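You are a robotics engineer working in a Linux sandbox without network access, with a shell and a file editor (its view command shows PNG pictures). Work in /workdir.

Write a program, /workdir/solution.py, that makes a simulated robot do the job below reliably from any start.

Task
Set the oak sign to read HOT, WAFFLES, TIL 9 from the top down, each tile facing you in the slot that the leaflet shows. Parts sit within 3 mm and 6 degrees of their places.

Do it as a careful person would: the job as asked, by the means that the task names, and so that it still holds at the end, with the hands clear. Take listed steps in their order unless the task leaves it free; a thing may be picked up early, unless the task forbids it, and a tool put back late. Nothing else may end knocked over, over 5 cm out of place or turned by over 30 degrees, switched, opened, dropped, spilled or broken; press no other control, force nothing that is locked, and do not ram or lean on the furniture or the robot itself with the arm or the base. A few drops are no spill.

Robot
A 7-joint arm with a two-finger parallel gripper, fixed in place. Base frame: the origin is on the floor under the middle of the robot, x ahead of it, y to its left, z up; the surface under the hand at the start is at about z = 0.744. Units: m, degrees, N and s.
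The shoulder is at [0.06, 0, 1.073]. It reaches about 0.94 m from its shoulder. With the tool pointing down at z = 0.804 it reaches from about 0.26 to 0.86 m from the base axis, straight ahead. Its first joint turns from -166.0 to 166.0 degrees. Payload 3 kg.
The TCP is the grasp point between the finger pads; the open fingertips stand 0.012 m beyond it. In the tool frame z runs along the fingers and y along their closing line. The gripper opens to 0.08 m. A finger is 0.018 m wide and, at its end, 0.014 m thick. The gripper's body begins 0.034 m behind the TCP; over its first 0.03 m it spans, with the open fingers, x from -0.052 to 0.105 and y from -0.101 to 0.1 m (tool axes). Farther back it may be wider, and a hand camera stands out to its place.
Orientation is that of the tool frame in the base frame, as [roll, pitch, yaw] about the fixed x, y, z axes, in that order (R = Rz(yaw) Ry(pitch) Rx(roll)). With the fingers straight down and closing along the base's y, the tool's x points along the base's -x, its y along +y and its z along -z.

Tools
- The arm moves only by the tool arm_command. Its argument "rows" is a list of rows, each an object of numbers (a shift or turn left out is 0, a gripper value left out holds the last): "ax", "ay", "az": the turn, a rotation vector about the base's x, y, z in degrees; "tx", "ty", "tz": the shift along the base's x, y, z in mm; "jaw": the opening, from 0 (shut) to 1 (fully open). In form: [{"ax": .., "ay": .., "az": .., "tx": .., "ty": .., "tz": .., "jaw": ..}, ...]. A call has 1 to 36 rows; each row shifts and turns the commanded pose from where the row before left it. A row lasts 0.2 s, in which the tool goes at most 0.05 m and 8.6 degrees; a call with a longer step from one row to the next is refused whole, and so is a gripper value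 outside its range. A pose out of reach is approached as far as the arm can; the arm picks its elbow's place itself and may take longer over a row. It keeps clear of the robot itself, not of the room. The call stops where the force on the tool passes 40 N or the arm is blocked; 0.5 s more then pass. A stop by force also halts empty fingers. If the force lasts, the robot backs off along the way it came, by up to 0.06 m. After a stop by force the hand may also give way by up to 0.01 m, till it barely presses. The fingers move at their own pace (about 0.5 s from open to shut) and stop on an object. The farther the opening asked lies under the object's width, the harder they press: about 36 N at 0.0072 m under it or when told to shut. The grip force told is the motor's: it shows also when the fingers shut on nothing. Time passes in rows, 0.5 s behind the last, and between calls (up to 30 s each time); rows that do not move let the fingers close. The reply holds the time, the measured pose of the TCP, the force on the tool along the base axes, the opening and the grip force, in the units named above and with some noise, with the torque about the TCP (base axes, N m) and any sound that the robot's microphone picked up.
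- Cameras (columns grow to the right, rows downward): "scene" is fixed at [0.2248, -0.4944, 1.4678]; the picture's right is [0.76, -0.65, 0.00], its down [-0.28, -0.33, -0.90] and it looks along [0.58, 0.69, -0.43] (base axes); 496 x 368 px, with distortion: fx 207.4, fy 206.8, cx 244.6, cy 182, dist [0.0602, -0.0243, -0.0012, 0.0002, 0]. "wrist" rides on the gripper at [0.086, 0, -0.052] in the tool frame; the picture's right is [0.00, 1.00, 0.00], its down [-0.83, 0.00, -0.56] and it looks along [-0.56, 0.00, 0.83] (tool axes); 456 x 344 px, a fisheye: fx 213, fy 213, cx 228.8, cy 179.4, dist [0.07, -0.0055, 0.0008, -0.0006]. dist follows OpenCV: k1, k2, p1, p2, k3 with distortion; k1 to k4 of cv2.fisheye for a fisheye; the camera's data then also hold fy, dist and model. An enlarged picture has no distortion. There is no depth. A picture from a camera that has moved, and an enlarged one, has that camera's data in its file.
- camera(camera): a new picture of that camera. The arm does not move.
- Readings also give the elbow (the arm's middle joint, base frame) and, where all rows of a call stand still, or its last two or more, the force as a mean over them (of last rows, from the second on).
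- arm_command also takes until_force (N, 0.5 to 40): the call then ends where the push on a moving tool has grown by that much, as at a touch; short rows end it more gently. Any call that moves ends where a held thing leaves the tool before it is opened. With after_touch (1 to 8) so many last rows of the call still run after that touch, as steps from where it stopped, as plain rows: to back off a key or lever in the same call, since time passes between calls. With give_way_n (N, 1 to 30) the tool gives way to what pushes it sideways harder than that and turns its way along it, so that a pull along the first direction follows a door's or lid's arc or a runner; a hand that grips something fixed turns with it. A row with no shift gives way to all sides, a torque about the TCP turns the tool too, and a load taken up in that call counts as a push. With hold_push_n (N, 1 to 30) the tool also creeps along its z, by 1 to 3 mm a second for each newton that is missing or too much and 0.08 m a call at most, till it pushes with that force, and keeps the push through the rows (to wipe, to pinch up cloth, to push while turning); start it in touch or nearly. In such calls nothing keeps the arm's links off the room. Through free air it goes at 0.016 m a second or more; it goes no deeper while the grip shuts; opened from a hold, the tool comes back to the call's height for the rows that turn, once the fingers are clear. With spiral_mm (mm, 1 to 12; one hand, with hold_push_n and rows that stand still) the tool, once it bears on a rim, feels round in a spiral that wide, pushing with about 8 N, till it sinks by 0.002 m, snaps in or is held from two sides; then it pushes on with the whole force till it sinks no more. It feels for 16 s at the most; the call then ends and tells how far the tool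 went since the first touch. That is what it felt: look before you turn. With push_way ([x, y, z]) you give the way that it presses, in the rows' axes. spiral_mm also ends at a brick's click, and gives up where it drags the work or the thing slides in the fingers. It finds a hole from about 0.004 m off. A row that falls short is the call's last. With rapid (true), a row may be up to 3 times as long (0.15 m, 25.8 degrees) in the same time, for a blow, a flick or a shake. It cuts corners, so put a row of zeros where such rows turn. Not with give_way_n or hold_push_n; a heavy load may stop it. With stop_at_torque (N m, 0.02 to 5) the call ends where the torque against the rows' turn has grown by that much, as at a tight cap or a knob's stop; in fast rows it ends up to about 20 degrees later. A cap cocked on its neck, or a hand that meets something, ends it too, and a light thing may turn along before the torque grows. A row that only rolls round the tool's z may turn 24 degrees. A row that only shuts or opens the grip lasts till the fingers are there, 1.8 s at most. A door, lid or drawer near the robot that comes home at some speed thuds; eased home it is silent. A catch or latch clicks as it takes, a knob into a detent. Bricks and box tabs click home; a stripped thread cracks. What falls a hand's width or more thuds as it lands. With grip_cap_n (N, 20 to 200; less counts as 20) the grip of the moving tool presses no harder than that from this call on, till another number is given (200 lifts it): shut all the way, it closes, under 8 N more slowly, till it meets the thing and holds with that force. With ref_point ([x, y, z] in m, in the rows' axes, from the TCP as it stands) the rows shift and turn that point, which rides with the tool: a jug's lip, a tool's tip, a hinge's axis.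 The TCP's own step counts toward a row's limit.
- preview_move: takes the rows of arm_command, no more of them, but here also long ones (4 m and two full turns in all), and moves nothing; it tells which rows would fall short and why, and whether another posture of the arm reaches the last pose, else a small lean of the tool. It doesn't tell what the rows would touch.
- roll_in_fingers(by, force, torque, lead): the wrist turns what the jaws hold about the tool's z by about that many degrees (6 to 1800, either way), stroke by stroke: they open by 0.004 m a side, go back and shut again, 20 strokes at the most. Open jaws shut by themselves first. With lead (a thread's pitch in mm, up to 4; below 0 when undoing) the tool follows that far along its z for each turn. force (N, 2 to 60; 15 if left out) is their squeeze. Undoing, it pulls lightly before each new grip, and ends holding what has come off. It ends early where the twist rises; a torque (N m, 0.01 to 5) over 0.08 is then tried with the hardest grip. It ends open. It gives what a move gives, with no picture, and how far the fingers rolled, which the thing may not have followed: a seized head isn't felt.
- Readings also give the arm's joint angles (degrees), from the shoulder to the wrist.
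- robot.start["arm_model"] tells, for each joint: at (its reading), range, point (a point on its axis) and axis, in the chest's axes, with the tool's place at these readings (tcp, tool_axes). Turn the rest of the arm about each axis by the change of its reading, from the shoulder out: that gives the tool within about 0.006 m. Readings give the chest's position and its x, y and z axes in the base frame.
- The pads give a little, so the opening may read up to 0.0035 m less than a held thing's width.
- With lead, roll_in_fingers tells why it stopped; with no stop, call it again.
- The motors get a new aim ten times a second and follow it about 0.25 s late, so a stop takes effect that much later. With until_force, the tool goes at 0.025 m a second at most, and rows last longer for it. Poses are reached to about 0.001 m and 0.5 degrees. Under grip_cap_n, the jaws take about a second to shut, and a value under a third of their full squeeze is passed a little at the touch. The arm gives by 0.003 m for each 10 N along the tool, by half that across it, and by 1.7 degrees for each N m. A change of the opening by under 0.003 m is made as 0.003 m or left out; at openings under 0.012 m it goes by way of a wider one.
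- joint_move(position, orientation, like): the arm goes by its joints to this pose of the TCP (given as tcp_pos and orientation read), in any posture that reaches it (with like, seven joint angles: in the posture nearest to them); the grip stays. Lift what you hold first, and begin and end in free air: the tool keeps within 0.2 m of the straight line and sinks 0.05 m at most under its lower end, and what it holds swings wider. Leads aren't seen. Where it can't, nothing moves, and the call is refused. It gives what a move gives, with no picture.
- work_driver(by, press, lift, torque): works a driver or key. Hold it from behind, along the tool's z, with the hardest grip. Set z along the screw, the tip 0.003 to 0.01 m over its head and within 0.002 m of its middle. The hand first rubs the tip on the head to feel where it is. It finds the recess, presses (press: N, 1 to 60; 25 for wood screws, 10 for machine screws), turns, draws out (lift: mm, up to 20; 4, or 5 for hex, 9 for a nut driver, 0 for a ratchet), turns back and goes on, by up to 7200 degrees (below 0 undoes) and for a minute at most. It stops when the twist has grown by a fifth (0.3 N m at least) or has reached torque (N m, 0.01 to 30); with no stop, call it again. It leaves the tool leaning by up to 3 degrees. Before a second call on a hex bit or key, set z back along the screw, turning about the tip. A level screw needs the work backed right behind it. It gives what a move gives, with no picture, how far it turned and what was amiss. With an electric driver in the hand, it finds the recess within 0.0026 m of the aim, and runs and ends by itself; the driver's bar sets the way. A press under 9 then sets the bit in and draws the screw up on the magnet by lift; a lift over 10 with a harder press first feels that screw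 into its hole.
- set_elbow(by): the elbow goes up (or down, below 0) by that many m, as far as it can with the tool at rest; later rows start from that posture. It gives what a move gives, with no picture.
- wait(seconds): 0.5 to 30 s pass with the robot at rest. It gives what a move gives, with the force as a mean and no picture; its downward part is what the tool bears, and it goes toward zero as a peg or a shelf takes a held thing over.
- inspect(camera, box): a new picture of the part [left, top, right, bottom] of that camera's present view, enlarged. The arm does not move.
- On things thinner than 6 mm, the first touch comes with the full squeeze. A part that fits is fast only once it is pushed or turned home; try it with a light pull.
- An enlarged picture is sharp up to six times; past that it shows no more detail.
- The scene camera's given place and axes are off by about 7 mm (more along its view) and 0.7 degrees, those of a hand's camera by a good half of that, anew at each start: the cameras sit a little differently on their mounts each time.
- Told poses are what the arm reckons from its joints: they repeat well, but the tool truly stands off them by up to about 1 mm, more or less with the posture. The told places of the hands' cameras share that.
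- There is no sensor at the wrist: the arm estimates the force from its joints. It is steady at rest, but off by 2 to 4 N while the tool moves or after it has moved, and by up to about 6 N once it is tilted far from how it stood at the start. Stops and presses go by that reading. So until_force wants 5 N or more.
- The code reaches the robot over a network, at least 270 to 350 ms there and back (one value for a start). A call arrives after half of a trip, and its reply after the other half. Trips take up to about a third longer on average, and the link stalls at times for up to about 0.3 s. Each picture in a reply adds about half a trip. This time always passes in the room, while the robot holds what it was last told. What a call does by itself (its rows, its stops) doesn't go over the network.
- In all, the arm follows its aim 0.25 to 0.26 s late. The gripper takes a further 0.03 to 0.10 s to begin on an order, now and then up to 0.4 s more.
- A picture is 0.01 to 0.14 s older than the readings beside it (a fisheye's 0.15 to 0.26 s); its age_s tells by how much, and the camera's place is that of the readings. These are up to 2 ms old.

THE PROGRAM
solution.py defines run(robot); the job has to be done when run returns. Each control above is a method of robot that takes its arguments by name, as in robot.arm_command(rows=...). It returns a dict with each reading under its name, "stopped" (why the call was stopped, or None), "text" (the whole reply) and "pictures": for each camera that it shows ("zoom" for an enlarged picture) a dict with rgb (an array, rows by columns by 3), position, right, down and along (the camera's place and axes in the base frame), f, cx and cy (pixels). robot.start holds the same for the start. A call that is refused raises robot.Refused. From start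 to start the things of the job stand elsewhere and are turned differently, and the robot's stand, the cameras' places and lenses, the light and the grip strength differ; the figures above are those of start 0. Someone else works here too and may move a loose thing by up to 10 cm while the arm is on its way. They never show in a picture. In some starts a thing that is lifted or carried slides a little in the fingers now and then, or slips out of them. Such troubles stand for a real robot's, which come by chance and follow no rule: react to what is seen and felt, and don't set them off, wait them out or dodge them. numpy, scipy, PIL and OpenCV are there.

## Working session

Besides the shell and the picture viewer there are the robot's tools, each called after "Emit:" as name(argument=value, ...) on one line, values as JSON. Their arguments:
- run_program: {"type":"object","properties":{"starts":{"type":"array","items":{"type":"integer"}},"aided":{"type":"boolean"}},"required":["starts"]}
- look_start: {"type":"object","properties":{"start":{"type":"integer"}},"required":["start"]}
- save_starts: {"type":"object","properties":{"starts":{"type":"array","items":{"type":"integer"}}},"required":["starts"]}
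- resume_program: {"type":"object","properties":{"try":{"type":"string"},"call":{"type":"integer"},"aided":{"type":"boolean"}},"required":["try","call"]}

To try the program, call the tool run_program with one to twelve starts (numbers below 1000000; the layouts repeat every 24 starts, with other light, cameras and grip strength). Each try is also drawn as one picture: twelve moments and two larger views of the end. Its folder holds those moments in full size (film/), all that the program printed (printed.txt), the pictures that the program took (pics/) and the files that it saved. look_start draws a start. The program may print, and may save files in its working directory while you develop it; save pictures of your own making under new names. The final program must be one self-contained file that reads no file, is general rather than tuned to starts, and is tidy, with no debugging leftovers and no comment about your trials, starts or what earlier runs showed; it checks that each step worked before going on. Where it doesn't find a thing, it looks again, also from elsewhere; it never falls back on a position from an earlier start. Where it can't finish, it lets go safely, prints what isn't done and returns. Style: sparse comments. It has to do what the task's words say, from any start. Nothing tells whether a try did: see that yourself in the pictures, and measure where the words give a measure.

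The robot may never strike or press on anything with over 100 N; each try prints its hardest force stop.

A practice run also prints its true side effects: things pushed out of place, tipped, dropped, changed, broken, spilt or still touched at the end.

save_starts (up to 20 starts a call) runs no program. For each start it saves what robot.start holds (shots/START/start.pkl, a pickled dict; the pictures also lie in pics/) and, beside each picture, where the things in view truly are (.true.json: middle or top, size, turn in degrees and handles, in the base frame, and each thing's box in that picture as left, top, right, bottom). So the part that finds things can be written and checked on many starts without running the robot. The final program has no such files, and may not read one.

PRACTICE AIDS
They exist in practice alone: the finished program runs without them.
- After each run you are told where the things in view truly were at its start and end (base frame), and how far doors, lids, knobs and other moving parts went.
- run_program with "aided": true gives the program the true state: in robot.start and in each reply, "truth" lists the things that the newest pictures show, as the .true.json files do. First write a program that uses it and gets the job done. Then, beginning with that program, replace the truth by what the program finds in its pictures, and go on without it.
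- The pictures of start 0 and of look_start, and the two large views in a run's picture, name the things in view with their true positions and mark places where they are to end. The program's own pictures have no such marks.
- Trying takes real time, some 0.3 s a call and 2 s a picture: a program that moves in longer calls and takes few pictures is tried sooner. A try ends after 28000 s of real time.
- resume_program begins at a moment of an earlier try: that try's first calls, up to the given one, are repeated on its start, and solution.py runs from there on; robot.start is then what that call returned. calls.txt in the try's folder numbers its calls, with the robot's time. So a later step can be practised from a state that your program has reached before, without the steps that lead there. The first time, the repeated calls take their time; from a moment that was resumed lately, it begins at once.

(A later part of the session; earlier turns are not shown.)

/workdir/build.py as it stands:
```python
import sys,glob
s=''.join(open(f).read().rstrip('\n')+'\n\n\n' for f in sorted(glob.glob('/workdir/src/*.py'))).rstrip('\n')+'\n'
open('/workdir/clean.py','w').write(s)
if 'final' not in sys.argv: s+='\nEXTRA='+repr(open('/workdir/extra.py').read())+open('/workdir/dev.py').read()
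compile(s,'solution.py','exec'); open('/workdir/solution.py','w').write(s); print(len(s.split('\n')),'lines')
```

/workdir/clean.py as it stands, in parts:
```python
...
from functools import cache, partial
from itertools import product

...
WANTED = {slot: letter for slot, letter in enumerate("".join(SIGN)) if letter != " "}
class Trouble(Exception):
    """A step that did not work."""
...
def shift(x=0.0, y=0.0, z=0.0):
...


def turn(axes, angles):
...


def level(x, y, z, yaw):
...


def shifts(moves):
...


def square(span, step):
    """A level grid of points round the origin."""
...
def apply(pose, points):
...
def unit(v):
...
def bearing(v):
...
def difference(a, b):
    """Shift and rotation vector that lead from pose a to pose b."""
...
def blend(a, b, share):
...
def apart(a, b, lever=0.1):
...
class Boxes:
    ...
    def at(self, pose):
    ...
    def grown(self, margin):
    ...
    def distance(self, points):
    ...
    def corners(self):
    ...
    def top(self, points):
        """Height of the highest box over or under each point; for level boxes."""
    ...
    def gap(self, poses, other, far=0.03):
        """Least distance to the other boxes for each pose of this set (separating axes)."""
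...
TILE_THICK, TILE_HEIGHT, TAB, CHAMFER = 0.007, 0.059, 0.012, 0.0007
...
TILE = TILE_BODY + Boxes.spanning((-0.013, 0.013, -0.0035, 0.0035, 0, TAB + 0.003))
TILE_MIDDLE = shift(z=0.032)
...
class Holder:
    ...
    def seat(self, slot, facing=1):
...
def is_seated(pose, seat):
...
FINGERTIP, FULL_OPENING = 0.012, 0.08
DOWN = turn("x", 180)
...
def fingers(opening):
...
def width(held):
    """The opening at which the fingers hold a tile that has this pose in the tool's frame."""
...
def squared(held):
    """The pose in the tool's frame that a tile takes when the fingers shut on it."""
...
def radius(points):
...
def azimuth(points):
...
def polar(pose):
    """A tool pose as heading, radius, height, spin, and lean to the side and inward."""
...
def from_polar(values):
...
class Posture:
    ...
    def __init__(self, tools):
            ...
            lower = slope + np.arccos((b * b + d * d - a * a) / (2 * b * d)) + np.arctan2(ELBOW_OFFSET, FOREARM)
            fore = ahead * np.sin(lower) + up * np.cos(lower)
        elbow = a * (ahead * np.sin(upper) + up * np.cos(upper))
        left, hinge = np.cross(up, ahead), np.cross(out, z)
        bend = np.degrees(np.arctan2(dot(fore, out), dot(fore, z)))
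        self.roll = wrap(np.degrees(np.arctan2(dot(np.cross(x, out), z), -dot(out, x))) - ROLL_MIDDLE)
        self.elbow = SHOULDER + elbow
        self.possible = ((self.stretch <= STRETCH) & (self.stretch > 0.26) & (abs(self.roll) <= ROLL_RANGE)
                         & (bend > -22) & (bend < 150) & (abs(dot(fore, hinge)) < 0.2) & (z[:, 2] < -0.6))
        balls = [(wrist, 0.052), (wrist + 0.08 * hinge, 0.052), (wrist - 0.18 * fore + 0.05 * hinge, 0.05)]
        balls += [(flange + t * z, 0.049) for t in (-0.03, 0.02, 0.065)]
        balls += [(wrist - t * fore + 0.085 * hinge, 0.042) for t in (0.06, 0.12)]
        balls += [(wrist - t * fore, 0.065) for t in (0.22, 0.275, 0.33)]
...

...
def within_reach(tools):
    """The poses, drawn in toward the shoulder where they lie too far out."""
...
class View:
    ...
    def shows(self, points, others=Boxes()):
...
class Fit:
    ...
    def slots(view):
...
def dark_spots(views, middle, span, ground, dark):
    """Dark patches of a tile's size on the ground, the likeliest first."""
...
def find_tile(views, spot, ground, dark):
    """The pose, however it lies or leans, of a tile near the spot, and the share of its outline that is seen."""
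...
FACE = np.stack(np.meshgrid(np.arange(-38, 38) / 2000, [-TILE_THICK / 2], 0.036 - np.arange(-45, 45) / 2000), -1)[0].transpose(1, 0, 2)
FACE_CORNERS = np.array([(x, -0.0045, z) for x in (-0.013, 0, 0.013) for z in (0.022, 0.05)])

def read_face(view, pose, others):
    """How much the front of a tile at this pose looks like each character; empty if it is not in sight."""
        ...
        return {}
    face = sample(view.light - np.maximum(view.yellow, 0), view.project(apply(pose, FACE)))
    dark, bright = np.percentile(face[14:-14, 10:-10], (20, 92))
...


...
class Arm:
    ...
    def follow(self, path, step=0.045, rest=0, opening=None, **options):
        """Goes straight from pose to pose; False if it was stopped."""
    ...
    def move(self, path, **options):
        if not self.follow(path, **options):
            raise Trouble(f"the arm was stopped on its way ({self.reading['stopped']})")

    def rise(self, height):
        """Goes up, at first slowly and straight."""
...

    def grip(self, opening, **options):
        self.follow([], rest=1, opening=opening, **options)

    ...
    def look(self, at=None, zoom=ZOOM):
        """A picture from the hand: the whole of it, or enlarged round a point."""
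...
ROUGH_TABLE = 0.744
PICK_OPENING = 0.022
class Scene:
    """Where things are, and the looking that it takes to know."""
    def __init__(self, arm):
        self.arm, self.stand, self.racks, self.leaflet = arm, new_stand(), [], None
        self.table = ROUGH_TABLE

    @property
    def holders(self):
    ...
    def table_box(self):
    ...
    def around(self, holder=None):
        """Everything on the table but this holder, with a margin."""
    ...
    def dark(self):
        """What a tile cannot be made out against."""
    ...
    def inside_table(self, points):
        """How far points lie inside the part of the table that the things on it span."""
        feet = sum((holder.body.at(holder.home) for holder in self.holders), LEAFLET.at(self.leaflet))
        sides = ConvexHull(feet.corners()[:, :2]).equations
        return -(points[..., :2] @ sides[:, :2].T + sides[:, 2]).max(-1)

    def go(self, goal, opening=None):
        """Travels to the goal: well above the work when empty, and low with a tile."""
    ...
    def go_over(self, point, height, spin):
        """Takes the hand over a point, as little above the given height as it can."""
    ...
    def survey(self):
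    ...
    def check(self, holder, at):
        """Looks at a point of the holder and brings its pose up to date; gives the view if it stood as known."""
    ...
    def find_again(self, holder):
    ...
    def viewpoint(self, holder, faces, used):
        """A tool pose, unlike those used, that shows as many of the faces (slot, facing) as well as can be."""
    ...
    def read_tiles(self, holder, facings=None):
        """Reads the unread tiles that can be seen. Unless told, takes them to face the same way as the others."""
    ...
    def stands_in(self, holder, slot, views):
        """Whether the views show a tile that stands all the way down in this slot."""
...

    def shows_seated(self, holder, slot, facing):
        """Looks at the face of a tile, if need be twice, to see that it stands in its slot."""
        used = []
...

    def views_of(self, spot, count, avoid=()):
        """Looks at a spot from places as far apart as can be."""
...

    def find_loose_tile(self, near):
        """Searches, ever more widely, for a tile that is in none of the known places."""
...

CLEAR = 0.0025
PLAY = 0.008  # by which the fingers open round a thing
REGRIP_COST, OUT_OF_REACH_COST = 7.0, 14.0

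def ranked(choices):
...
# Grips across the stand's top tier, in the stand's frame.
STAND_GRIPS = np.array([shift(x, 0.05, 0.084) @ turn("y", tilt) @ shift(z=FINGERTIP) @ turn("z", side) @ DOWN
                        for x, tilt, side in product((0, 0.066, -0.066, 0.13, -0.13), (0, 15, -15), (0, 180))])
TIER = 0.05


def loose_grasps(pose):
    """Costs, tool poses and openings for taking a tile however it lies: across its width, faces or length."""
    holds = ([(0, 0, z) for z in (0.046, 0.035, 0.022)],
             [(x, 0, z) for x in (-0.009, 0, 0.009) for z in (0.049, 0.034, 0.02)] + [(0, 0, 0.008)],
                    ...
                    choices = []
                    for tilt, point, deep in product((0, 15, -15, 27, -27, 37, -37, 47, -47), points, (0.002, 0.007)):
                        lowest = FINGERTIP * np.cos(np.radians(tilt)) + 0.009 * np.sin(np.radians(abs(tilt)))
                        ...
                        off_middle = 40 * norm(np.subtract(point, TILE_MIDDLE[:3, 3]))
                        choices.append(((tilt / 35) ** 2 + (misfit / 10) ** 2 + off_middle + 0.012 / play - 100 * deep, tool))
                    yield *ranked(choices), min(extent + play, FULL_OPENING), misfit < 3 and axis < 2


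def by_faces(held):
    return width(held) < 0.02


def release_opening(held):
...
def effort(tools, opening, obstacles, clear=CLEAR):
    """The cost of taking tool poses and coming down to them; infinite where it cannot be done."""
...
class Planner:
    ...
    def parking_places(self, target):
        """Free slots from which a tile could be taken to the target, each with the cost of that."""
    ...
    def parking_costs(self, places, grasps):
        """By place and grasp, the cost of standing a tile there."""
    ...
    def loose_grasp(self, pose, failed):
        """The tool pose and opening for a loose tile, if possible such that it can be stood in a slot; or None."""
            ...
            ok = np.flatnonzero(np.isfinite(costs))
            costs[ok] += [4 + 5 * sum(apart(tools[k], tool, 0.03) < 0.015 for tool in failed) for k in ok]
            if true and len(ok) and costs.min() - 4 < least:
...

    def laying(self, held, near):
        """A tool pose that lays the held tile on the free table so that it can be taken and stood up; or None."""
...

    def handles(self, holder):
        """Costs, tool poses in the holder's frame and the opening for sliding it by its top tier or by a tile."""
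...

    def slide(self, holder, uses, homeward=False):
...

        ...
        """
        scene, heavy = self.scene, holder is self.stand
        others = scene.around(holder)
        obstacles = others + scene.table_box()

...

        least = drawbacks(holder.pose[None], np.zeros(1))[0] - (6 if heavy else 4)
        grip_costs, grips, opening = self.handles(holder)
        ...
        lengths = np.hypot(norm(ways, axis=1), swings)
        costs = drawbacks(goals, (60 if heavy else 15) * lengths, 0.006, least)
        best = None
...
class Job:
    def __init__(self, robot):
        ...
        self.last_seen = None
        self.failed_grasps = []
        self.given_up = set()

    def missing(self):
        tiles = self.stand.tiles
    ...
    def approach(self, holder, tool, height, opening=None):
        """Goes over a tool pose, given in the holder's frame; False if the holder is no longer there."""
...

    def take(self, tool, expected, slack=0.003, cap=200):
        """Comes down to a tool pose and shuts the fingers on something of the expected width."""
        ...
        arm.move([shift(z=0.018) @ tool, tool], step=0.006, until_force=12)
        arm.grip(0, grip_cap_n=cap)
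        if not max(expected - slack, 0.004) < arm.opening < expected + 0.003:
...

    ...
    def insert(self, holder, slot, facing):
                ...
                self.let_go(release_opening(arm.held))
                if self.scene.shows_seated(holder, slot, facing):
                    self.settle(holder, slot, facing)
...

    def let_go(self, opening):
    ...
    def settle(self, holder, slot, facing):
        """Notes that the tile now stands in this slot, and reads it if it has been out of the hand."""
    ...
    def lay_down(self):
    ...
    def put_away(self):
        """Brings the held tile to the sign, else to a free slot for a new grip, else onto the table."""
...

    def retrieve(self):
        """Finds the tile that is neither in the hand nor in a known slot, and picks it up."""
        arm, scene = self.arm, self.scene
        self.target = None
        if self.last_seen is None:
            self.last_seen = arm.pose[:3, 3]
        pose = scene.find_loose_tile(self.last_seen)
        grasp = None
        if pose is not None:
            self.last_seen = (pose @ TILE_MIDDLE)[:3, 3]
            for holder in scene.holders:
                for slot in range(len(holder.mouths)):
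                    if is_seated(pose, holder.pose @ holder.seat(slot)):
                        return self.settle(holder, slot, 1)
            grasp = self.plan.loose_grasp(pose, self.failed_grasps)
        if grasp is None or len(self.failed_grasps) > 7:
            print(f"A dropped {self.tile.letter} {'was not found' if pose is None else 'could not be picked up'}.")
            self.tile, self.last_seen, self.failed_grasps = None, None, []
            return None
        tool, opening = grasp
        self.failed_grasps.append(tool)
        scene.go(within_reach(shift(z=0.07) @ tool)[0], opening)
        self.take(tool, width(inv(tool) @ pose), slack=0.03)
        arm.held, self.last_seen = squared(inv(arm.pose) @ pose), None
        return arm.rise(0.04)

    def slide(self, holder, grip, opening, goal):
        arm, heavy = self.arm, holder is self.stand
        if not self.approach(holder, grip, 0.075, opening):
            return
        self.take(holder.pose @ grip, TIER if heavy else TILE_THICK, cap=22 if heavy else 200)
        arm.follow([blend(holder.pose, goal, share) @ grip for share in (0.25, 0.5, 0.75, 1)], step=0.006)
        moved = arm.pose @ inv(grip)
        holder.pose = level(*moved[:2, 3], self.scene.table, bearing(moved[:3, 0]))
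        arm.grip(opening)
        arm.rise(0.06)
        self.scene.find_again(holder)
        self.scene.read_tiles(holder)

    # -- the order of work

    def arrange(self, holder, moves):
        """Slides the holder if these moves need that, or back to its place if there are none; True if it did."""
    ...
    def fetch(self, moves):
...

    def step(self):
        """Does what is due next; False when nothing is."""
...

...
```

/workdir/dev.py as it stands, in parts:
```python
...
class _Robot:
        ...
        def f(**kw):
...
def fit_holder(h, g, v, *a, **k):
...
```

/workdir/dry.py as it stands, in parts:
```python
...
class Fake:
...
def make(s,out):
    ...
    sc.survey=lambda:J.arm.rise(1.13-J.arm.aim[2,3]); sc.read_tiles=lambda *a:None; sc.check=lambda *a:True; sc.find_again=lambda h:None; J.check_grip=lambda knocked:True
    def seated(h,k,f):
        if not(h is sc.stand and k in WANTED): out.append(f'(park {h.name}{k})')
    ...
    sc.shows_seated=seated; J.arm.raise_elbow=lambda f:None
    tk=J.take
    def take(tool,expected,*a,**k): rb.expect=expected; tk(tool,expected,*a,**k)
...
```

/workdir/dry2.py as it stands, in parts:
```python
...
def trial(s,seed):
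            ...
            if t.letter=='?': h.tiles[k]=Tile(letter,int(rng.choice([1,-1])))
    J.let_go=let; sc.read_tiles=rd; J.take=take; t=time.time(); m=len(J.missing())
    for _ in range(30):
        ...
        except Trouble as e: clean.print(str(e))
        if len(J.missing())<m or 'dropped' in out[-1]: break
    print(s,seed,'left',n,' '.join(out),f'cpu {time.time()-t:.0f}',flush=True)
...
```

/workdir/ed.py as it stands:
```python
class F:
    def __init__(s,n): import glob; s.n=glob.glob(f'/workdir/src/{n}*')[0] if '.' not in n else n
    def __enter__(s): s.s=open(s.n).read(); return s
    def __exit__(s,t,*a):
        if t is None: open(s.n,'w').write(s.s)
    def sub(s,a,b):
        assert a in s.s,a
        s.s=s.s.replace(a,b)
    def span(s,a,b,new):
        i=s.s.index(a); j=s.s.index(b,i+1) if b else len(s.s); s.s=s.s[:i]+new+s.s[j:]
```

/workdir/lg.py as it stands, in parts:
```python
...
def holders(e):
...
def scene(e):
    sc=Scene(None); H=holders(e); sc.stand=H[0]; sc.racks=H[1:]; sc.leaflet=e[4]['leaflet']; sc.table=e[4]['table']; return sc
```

```bash
cd /workdir && pkill -f dry2.py; python - <<'E'
from ed import F
with F('a') as f:
    f.sub("(z[:, 2] < -0.6)","(z[:, 2] < -0.55)")
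with F('d') as f:
    f.sub("        self.table = ROUGH_TABLE\n","        self.table = ROUGH_TABLE\n        self.on_table = [arm.pose[:3, 3]]  # more points that the table is known to reach under\n")
    f.sub("ConvexHull(feet.corners()[:, :2])","ConvexHull(np.r_[feet.corners(), self.on_table][:, :2])")
    f.span("    def shows_seated(","    def views_of(",'''    def unseated(self, holder, faces):
        """Looks at tiles from the front, each given as (slot, facing); gives those that do not stand in their slots."""
        doubts, used = dict.fromkeys(faces, 0), []
        for _ in range(len(faces) + 2):
            faces = [face for face, count in doubts.items() if count < 2]
            goal = self.viewpoint(holder, faces, used) if faces else None
            if goal is None:
                break
            self.go(goal, PICK_OPENING)
            view = self.check(holder, holder.mouths[[slot for slot, _ in faces]].mean(0) + [0, 0, 0.02])
            if view is None:
                continue
            used.append(goal)
            for slot, facing in faces:
                if shows_face(view, holder.pose @ holder.seat(slot, facing), self.obstacles(holder, slot)):
                    doubts[slot, facing] += 1
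                    if self.stands_in(holder, slot, [view]):
                        del doubts[slot, facing]
        return [slot for (slot, _), count in doubts.items() if count]

''')
    f.span("    def find_loose_tile(",None,'''    def spots_near(self, near):
        """Looks round, ever more widely, and gives the spots where a loose tile may lie."""
        views, last = [], polar(self.arm.aim)[3]
        for aside, inward, span in ((0, 0, 0.25), (14, 0.1, 0.45), (-14, 0.1, 0.45), (0, 0.25, 0.45)):
            over = from_polar([azimuth(near) + aside, radius(near) - inward, 0, 0, 0, 0])[0, :3, 3]
            for last in sorted((-220, -120, -20), key=lambda spin: abs(spin - last)):
                self.go_over(over, self.table + 0.3, last)
                views.append(self.arm.look())
            for holder in self.holders:
                pose, fit = fit_holder(holder, holder.pose, views[-3:], self.around(holder), 0.0001)
                if fit.share > 0.6 and fit.count > 200 and apart(pose, holder.pose) > 0.002:
                    holder.pose = pose
            yield from dark_spots(views, near, span, self.ground(), self.dark())

    def empty_slots(self, near):
        return [(holder, slot) for holder in self.holders for slot, mouth in enumerate(apply(holder.pose, holder.mouths))
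                if slot not in holder.tiles and norm((mouth - near)[:2]) < 0.04]

    def find_loose_tile(self, last_seen):
        """The pose of a tile that is in none of the known places, or None."""
        first = [] if last_seen is None else [last_seen]
        tried, likeliest, most = [], None, 0.55
        for spot in chain(first, self.spots_near([*first, self.arm.pose[:3, 3]][0])):
            earlier = [view for other, views in tried if norm(spot - other) < 0.03 for view in views]
            views = self.views_of(spot, 3, earlier) if len(earlier) <= 3 and radius(spot) < 1.0 else []
            if not views:
                continue
            tried.append((spot, views))
            for holder, slot in self.empty_slots(spot):
                if self.stands_in(holder, slot, views):
                    return holder.pose @ holder.seat(slot)
            pose, share = find_tile(views + earlier, spot, self.ground(), self.dark())
            if share > 0.7:
                return pose
            if share > most:
                likeliest, most = pose, share
        return likeliest
''')
with F('a') as f: f.sub("import product","import chain, product")
with F('b') as f:
    f.span("def read_face(","    face = sample",'''def shows_face(view, pose, others):
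    turned_to_eye = unit(apply(inv(pose), view.eye) - FACE.mean((0, 1)))[1] < -0.25
    return turned_to_eye and view.shows(apply(pose, FACE_CORNERS), others).all()


def read_face(view, pose, others):
    """How much the front of a tile at this pose looks like each character; empty if it is not in sight."""
    if not shows_face(view, pose, others):
        return {}
''')
with F('e') as f:
    f.sub("CLEAR = 0.0025\n","CLEAR, TIGHT = 0.0025, 0.0008  # room to leave round the hand, and round the fingers at a loose tile\n")
    f.sub("0.0008)","TIGHT)")
    f.sub("7.0, 14.0","7.0, 25.0"); f.sub("(6 if heavy else 4)","(12 if heavy else 4)")
    f.sub("shift(x, 0.05, 0.084)","shift(x, 0.05, 0.088)"); f.sub("0.13, -0.13","0.125, -0.125")
    f.sub("37, -37, 47, -47","39, -39, 47, -47")
    f.sub("(tilt / 35) ** 2","(min(abs(tilt), 40) / 35) ** 2")
    f.sub("(60 if heavy else 15) * lengths,","(60 if heavy else 15) * lengths + 2 * (abs(swings) > 0.005),")
    f.sub("        scene, heavy = self.scene, holder is self.stand\n","        scene, heavy = self.scene, holder is self.stand\n        homeward = homeward and apart(holder.pose, holder.home) > (0.033 if heavy else 0.02)\n")
    f.span("    def laying(","    def handles(",'''    def drag(self, pose, failed):
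        """Tool poses, from and to, that draw a loose tile along under the fingertips to where it can be gripped; or None."""
        ground = self.scene.ground()
        obstacles, middle = ground + self.scene.dark(), (pose @ TILE_MIDDLE)[:3, 3]
        grid = np.array([(*way, yaw) for way in square(0.1, 0.01).reshape(-1, 3) for yaw in range(-60, 61, 15)])
        grid = grid[abs(ground.top(middle + grid[:, :3]) - ground.top(middle)) < 0.002]
        moves = np.array([[level(*middle + share * way[:3], share * way[3]) for share in (1, 0.75, 0.5, 0.25)]
                          for way in grid]) @ shift(*-middle)
        room = min(TILE.gap(pose[None], obstacles)[0], 0) - 0.002
        free = (TILE.gap((moves @ pose).reshape(-1, 4, 4), obstacles) > room).reshape(-1, 4).all(1)
        grid, moves = grid[free], moves[free]
        flat = level(*middle, bearing(pose[:3, 2]) + 90) @ shift(z=FINGERTIP - 0.001)
        costs = np.minimum(*(effort(moves[:, :1] @ flat @ turn("z", yaw) @ np.array([DOWN, turn("y", 180)]), opening,
                                    obstacles.grown([0.003, 0.003, 0]), TIGHT).min(1) for yaw, opening in ((90, 0.05), (0, 0.07))))
        costs += 30 * norm(grid * [1, 1, 1, 0.0007], axis=1)
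        ways = np.array([(azimuth(middle), radius(middle), middle[2] + 0.004 - 0.00015 * lean, spin, 0, lean)
                         for lean in (0, -20, -35, -50) for spin in range(-180 if lean else -270, 1, 180 if lean else 30)])
        presses = from_polar(ways) @ shift(z=-FINGERTIP)
        press_costs = effort(presses, DRAG_OPENING, obstacles, TIGHT) - ways[:, 5] / 10 + [tries(tool, failed) for tool in presses]
        for k in np.argsort(costs)[:min(np.isfinite(costs).sum(), 200)]:
            total = press_costs + effort(moves[k][:, None] @ presses, DRAG_OPENING, obstacles, TIGHT).max(0)
            if np.isfinite(total.min()):
                return presses[total.argmin()], moves[k, 0] @ presses[total.argmin()]
        return None

    def laying(self, held, near):
        """A tool pose that lays the held tile on the free table, if possible so that it can be stood up; or None."""
        scene = self.scene
        spots = square(0.6, 0.025).reshape(-1, 3) + [*near[:2], scene.table + TILE_THICK / 2]
        room = np.minimum(scene.around().distance(spots).min(1), scene.inside_table(spots) + 0.04)
        usable = (room > 0.045) & (radius(spots) > 0.35) & (radius(spots) < 0.78)
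        places = (shifts(spots[usable])[:, None] @ [turn("z", yaw) for yaw in range(0, 360, 20)])
        costs = 2 * norm(spots - near, axis=1)[usable, None] + 60 * np.maximum(0.08 - room[usable, None], 0)
        flat = turn("x", 90) @ inv(TILE_MIDDLE)
        retakes = STANDING_GRASPS[np.isfinite(self.parking_costs(self.parking_places(None), STANDING_GRASPS)).any(0)]
        again = effort(places[:, :, None] @ flat @ retakes, 0.06, scene.around().grown(0.008) + scene.table_box(), TIGHT)
        again = again.min(2, initial=10)
        costs = (costs + again + (np.roll(again, 1, axis=1) + np.roll(again, -1, axis=1)) / 4).ravel()
        opening = min(width(held) + 0.02, FULL_OPENING)
        lean_costs, lying = ranked(((lean / 20) ** 2, turn(axis, lean) @ flat @ turn("z", side))
                                   for axis, lean, side in product("xy", (0, 20, -20, 40, -40, 65, -65), (0, 180)))
        lying = np.array([shift(z=-0.002 - (TILE + fingers(opening).at(inv(held))).at(pose).corners()[:, 2].min()) @ pose
                          for pose in lying])
        best, least, obstacles = None, np.inf, scene.obstacles()
        for k in np.argsort(costs)[:1500]:
            if costs[k] >= least:
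                break
            tools = places.reshape(-1, 4, 4)[k] @ lying @ inv(held)
            total = costs[k] + lean_costs + effort(tools, opening, obstacles, TIGHT)
            if total.min() < least:
                best, least = tools[total.argmin()], total.min()
        return best

''')
    f.sub("[4 + 5 * sum(apart(tools[k], tool, 0.03) < 0.015 for tool in failed) for k in ok]","[4 + 5 * tries(tools[k], failed) for k in ok]")
    f.sub("def by_faces(held):",'''def tries(tool, failed):
    return sum(apart(tool, other, 0.03) < 0.015 for other in failed)


def by_faces(held):''')
    f.sub("TIER = 0.05\n",'''TIER = 0.05

# Slanting grips across a lying tile's width, in its frame, with which it can be stood up.
STANDING_GRASPS = np.array([shift(0, -0.013, 0.04) @ turn("x", 90 - tilt) @ turn("z", -90) @ DOWN for tilt in (39, 47)])
DRAG_OPENING = 0.012
''')
with F('f') as f:
    f.sub("if self.scene.shows_seated(holder, slot, facing):","if not self.scene.unseated(holder, [(slot, facing)]):")
    f.span("    def retrieve(","    # -- the order",'''    def retrieve(self):
        """Finds the tile that is neither in the hand nor in a known slot, and picks it up or draws it clear."""
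        arm, scene = self.arm, self.scene
        self.target = None
        pose = scene.find_loose_tile(self.last_seen)
        if pose is None:
            return self.abandon("was not found")
        self.last_seen = (pose @ TILE_MIDDLE)[:3, 3]
        for holder, slot in scene.empty_slots(self.last_seen):
            if is_seated(pose, holder.pose @ holder.seat(slot)):
                return self.settle(holder, slot, 1)
        grasp = self.plan.loose_grasp(pose, self.failed_grasps)
        drag = None if grasp else self.plan.drag(pose, self.failed_grasps)
        if not (grasp or drag) or len(self.failed_grasps) > 9:
            return self.abandon("could not be picked up")
        self.failed_grasps.append((grasp or drag)[0])
        if drag:
            return self.draw_along(*drag)
        tool, opening = grasp
        scene.go(within_reach(shift(z=0.06) @ tool)[0], opening)
        self.take(tool, width(inv(tool) @ pose), slack=0.03)
        arm.held, self.last_seen = squared(inv(arm.pose) @ pose), None
        return arm.rise(0.04)

    def draw_along(self, press, goal):
        arm = self.arm
        self.scene.go(within_reach(shift(z=0.04) @ press)[0], DRAG_OPENING)
        arm.follow([shift(z=0.015) @ press, shift(z=-0.003) @ press], step=0.004, until_force=6)
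        arm.follow([shift(z=arm.aim[2, 3] - goal[2, 3]) @ goal], step=0.005, hold_push_n=8)
        self.last_seen = apply(arm.pose @ inv(press), self.last_seen)
        arm.rise(0.06)

    def abandon(self, why):
        print(f"A loose {self.tile.letter} {why}.")
        self.tile, self.last_seen, self.failed_grasps = None, None, []

    def slide(self, holder, grip, opening, goal):
        arm, heavy = self.arm, holder is self.stand
        if not self.approach(holder, grip, 0.075, opening):
            return
        self.take(holder.pose @ grip, TIER if heavy else TILE_THICK)
        beyond = (0.007 if heavy else 0.002) / apart(holder.pose, goal)  # for the arm's give and the play
        shares = (0.25, 0.5, 0.75, 1 + beyond, 1 + beyond / 3)
        arm.follow([blend(holder.pose, goal, share) @ grip for share in shares], step=0.006)
        moved = arm.pose @ inv(grip)
        holder.pose = level(*moved[:2, 3], self.scene.table, bearing(moved[:3, 0]))
        arm.grip(opening)
        arm.rise(0.06)
        self.proofread = False
        self.scene.find_again(holder)
        self.scene.read_tiles(holder)

''')
    f.sub("slack=0.003, cap=200","slack=0.003"); f.sub("arm.grip(0, grip_cap_n=cap)","arm.grip(0)")
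    f.sub("        self.given_up = set()\n","        self.given_up = set()\n        self.proofread = False\n")
    f.sub("        self.failed_grasps = []\n        holder.tiles[slot]","        self.failed_grasps, self.proofread = [], False\n        holder.tiles[slot]")
    f.span("    def step(self):",None,'''    def read_back(self):
        """Goes over the whole sign; a tile that does not stand right counts as loose."""
        stand = self.stand
        wrong = self.scene.unseated(stand, [(slot, tile.facing) for slot, tile in stand.tiles.items()])
        self.proofread = not wrong
        if wrong:
            self.tile = stand.tiles.pop(wrong[0])
            self.last_seen = (stand.pose @ stand.seat(wrong[0]) @ TILE_MIDDLE)[:3, 3]

    def step(self):
        """Does what is due next; False when nothing is."""
        if self.tile and self.arm.held is None:
            self.retrieve()
        elif self.tile:
            self.put_away()
        elif self.moves():
            self.fetch(self.moves())
        elif not any(self.arrange(holder, []) for holder in self.scene.holders[::-1]):
            if self.proofread:
                return False
            self.read_back()
        return True

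    def work(self):
        self.scene.survey()
        for rack in self.scene.racks:
            self.scene.read_tiles(rack)
        troubles = 0
        for _ in range(150):
            try:
                if not self.step():
                    return
            except Trouble as trouble:
                troubles += 1
                if troubles > 15:
                    raise
                print(f"Trying again: {trouble}.")
        raise Trouble("it takes too many steps")

    def leave(self):
        """Sets down what is still held and takes the hand clear."""
        arm = self.arm
        if arm.held is not None:
            with suppress(Trouble):
                self.lay_down()
        if arm.held is not None:
            arm.follow([shift(z=self.scene.table - arm.aim[2, 3]) @ arm.aim], step=0.005, until_force=6)
            self.let_go(release_opening(arm.held))
        arm.rise(max(self.scene.table + 0.2 - arm.aim[2, 3], 0.02))


def run(robot):
    job = Job(robot)
    for stage in (job.work, job.leave):
        try:
            stage()
        except (Trouble, robot.Refused) as trouble:
            print(f"Stopped: {trouble}.")
    for slot in job.missing():
        print(f"Not done: {WANTED[slot]} in row {slot // 7 + 1}, slot {slot % 7 + 1}.")
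''')
with F('c') as f:
    f.sub("    def grip(self, opening, **options):\n        self.follow([], rest=1, opening=opening, **options)","    def grip(self, opening):\n        self.follow([], rest=1, opening=opening)")
    f.sub('''raise Trouble(f"the arm was stopped on its way ({self.reading['stopped']})")''','''raise Trouble(f"the arm was {self.reading['stopped'].split(';')[0]}")''')
with F('dry.py') as f:
    f.span("    def seated(h,k,f):","    tk=J.take","""    def seated(h,fs):
        k=fs[0][0]
        if not(h is sc.stand and k in WANTED): out.append(f'(park {h.name}{k})')
        return []
    sc.unseated=seated; J.arm.raise_elbow=lambda f:None
""")
with F('dry2.py') as f:
    f.sub("    J.let_go=let;","    da=J.draw_along\n    def dra(a,b): out.append(f'drag{norm((b-a)[:2,3])*1e3:.0f}/{difference(a,b)[1][2]:.0f}/lean{polar(a)[5]:.0f}'); W['p']=b@inv(a)@W['p']; da(a,b)\n    J.draw_along=dra; J.let_go=let;")
    f.sub("'dropped' in","'loose' in")
with F('lg.py') as f: f.sub("Scene(None)","Scene(type('A',(),{'pose':shift(.4,.28,1)}))")
E
: > extra.py; python build.py && (OMP_NUM_THREADS=1 python dry2.py 1 > d1.txt 2>&1 & OMP_NUM_THREADS=1 python dry2.py 2 > d2.txt 2>&1 ; wait) ; cat d1.txt d2.txt
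```

```text
1913 lines
Still running in the background as job /tmp/bash_jobs.1000/05e76f27499b (pid 4805).
```

```bash
cd /workdir && cat d1.txt d2.txt | cut -c1-220 | tail -80; wc -l src/*.py
```

```text
0 1000 left 3 r=0.71 z=23 x-47 x39 (park stand6) I cpu 5
1 1001 left 13 r=0.64 z=22 drag10/-15/lean-0 x0 x0 x-15 x0 x-15 x0 x0 z-0 x39 (park stand5) O+16 there is no clear way for the arm O+16 O+16 O+16 O+16 O+16 O+16 O+16 O+16 O+16 O+16 cpu 21
25 1025 left 11 r=0.79 z=22 x0 z-0 z0 x39 (park stand6) A cpu 8
2 1002 left 9 r=0.51 z=3 z-0 z-0 z-0 x47 (park stand0) A cpu 11
3 1003 left 5 r=0.57 z=3 z-0 z-0 z-0 x0 x15 x0 z0 z-0 z-0 z-0 x0 A loose F could not be picked up. cpu 33
4 1004 left 11 r=0.79 z=22 x-14 x-15 x-15 x-15 x-15 x-15 x0 z0 z-0 x0 z-0 A loose A could not be picked up. cpu 20
5 1005 left 7 r=0.67 z=22 drag14/-15/lean-0 z-0 z-0 z-0 z-0 z-0 x0 x0 z-0 x0 x0 A loose S could not be picked up. cpu 28
101 1101 left 4 r=0.66 z=22 z0 z-0 x39 (park stand6) 9 cpu 8
30 1030 left 6 r=0.62 z=3 x39 (park stand6) E cpu 3
31 1031 left 13 r=0.72 z=3 z-0 x39 (park stand0) O cpu 4
8 1008 left 5 r=0.62 z=3 z0 z-0 z0 x39 (park stand6) S cpu 12
9 1009 left 11 r=0.83 z=3 A loose A could not be picked up. cpu 1
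33 1033 left 9 r=0.68 z=3 z0 z-0 z-0 z0 z-0 z-0 z-0 z0 there is no clear way for the arm x14 x15 x14 A loose W could not be picked up. cpu 26
57 1057 left 12 r=0.38 z=22 x0 z0 z-0 z0 x-15 z0 z-0 x0 x0 x0 z-0 A loose T could not be picked up. cpu 21
10 1010 left 10 r=0.76 z=22 z-0 z0 z-0 z0 z-0 x39 (park stand0) W cpu 13
11 1011 left 5 r=0.63 z=3 x47 (park stand6) E cpu 2
12 1012 left 11 r=0.91 z=3 A loose L could not be picked up. cpu 1
13 1013 left 3 r=0.56 z=22 x0 z-0 z0 x39 (park stand6) I there is no clear way for the arm cpu 17
38 1038 left 7 r=0.51 z=3 z0 z-0 z0 x0 x0 x0 x0 z-0 z-0 z-0 z-0 A loose E could not be picked up. cpu 32
39 1039 left 8 r=0.63 z=3 x39 (park stand6) F cpu 2
16 1016 left 9 r=0.71 z=3 A loose S could not be picked up. cpu 3
41 1041 left 13 r=0.73 z=3 z0 z-0 x39 (park stand1) H cpu 5
18 1018 left 13 r=0.51 z=3 x15 x15 x15 x15 x14 x15 x15 x15 x47 x47 (park stand1) H cpu 17
19 1019 left 5 r=0.57 z=3 A loose S could not be picked up. cpu 4
20 1020 left 12 r=0.56 z=3 z-0 z0 z0 x39 (park stand6) O-16 cpu 8
21 1021 left 3 r=0.74 z=22 x39 (park stand6) I cpu 2
46 1046 left 1 r=0.64 z=3 z-0 z-0 z-0 x39 (park stand0) I cpu 14
23 1023 left 4 r=0.73 z=3 z-0 x39 (park stand0) L cpu 5
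0 2000 left 4 r=0.80 z=3 x14 x39 (park stand6) L cpu 5
1 2001 left 1 r=0.40 z=3 z-0 x39 (park stand6) 9 cpu 6
25 2025 left 7 r=0.57 z=3 z-0 z-0 x15 x39 (park stand6) L cpu 10
2 2002 left 12 r=0.47 z=3 x47 (park stand0) O cpu 2
3 2003 left 12 r=0.66 z=22 z0 z0 z0 z-0 x0 x0 x15 x0 x0 x39 (park stand0) O cpu 20
4 2004 left 10 r=0.77 z=3 z0 z0 z0 z0 z0 z0 z-5 z-0 x-15 x-14 x-15 A loose E could not be picked up. cpu 21
5 2005 left 5 r=0.74 z=22 x39 (park stand6) W cpu 2
101 2101 left 6 r=0.56 z=3 A loose E could not be picked up. cpu 3
30 2030 left 1 r=0.76 z=22 z-0 z-0 z0 z-0 z-0 z-0 z-0 x39 (park stand6) I cpu 23
31 2031 left 9 r=0.83 z=3 x-15 z0 z-0 x0 x39 (park stand0) F cpu 12
8 2008 left 10 r=0.60 z=3 z-0 z-0 z-0 z0 z0 z-0 x47 (park stand6) F cpu 18
9 2009 left 13 r=0.78 z=3 x-15 x39 (park stand0) H cpu 4
33 2033 left 13 r=0.84 z=3 A loose T could not be picked up. cpu 1
57 2057 left 10 r=0.70 z=22 z0 z-0 z0 z-0 z-0 x39 there is no clear way for the arm z-0 z0 x39 (park stand6) E cpu 20
10 2010 left 11 r=0.93 z=3 A loose L could not be picked up. cpu 1
11 2011 left 10 r=0.84 z=3 A loose W could not be picked up. cpu 2
12 2012 left 13 r=0.80 z=3 x-15 x-15 x-15 x-15 x-15 z-0 z-0 z-0 x47 (park rack4) H cpu 18
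13 2013 left 7 r=0.65 z=22 z0 z-0 z-0 x0 z-0 x39 (park stand6) A cpu 18
38 2038 left 14 r=0.49 z=3 x39 (park stand0) H cpu 1
39 2039 left 13 r=0.62 z=22 drag76/-30/lean0 z-0 z0 z-0 z-0 z-0 z0 z-0 z-0 z-0 z0 A loose H could not be picked up. cpu 16
16 2016 left 3 r=0.74 z=22 x47 (park stand0) L cpu 2
41 2041 left 8 r=0.87 z=3 x37 (park stand0) A cpu 2
18 2018 left 5 r=0.58 z=3 z-0 z-0 z-0 x0 x15 x15 x15 x15 x15 x15 x15 A loose F could not be picked up. cpu 30
19 2019 left 5 r=0.61 z=22 z-0 z-0 z-0 z0 z0 x0 x0 x15 z0 x0 x0 A loose S could not be picked up. cpu 33
20 2020 left 1 r=0.69 z=22 z-0 x39 (park stand6) I+16 (park rack7) I cpu 9
21 2021 left 11 r=0.77 z=22 x0 z-0 z-0 z0 x-15 x-15 x-15 x-15 x-15 z-0 z-0 A loose A could not be picked up. cpu 23
46 2046 left 4 r=0.71 z=22 x39 (park stand0) 9 cpu 3
23 2023 left 7 r=0.64 z=22 A loose S could not be picked up. cpu 4
  356 src/a_geom.py
  492 src/b_vision.py
  114 src/c_arm.py
  295 src/d_scene.py
  293 src/e_plan.py
  280 src/f_job.py
 1830 total
```

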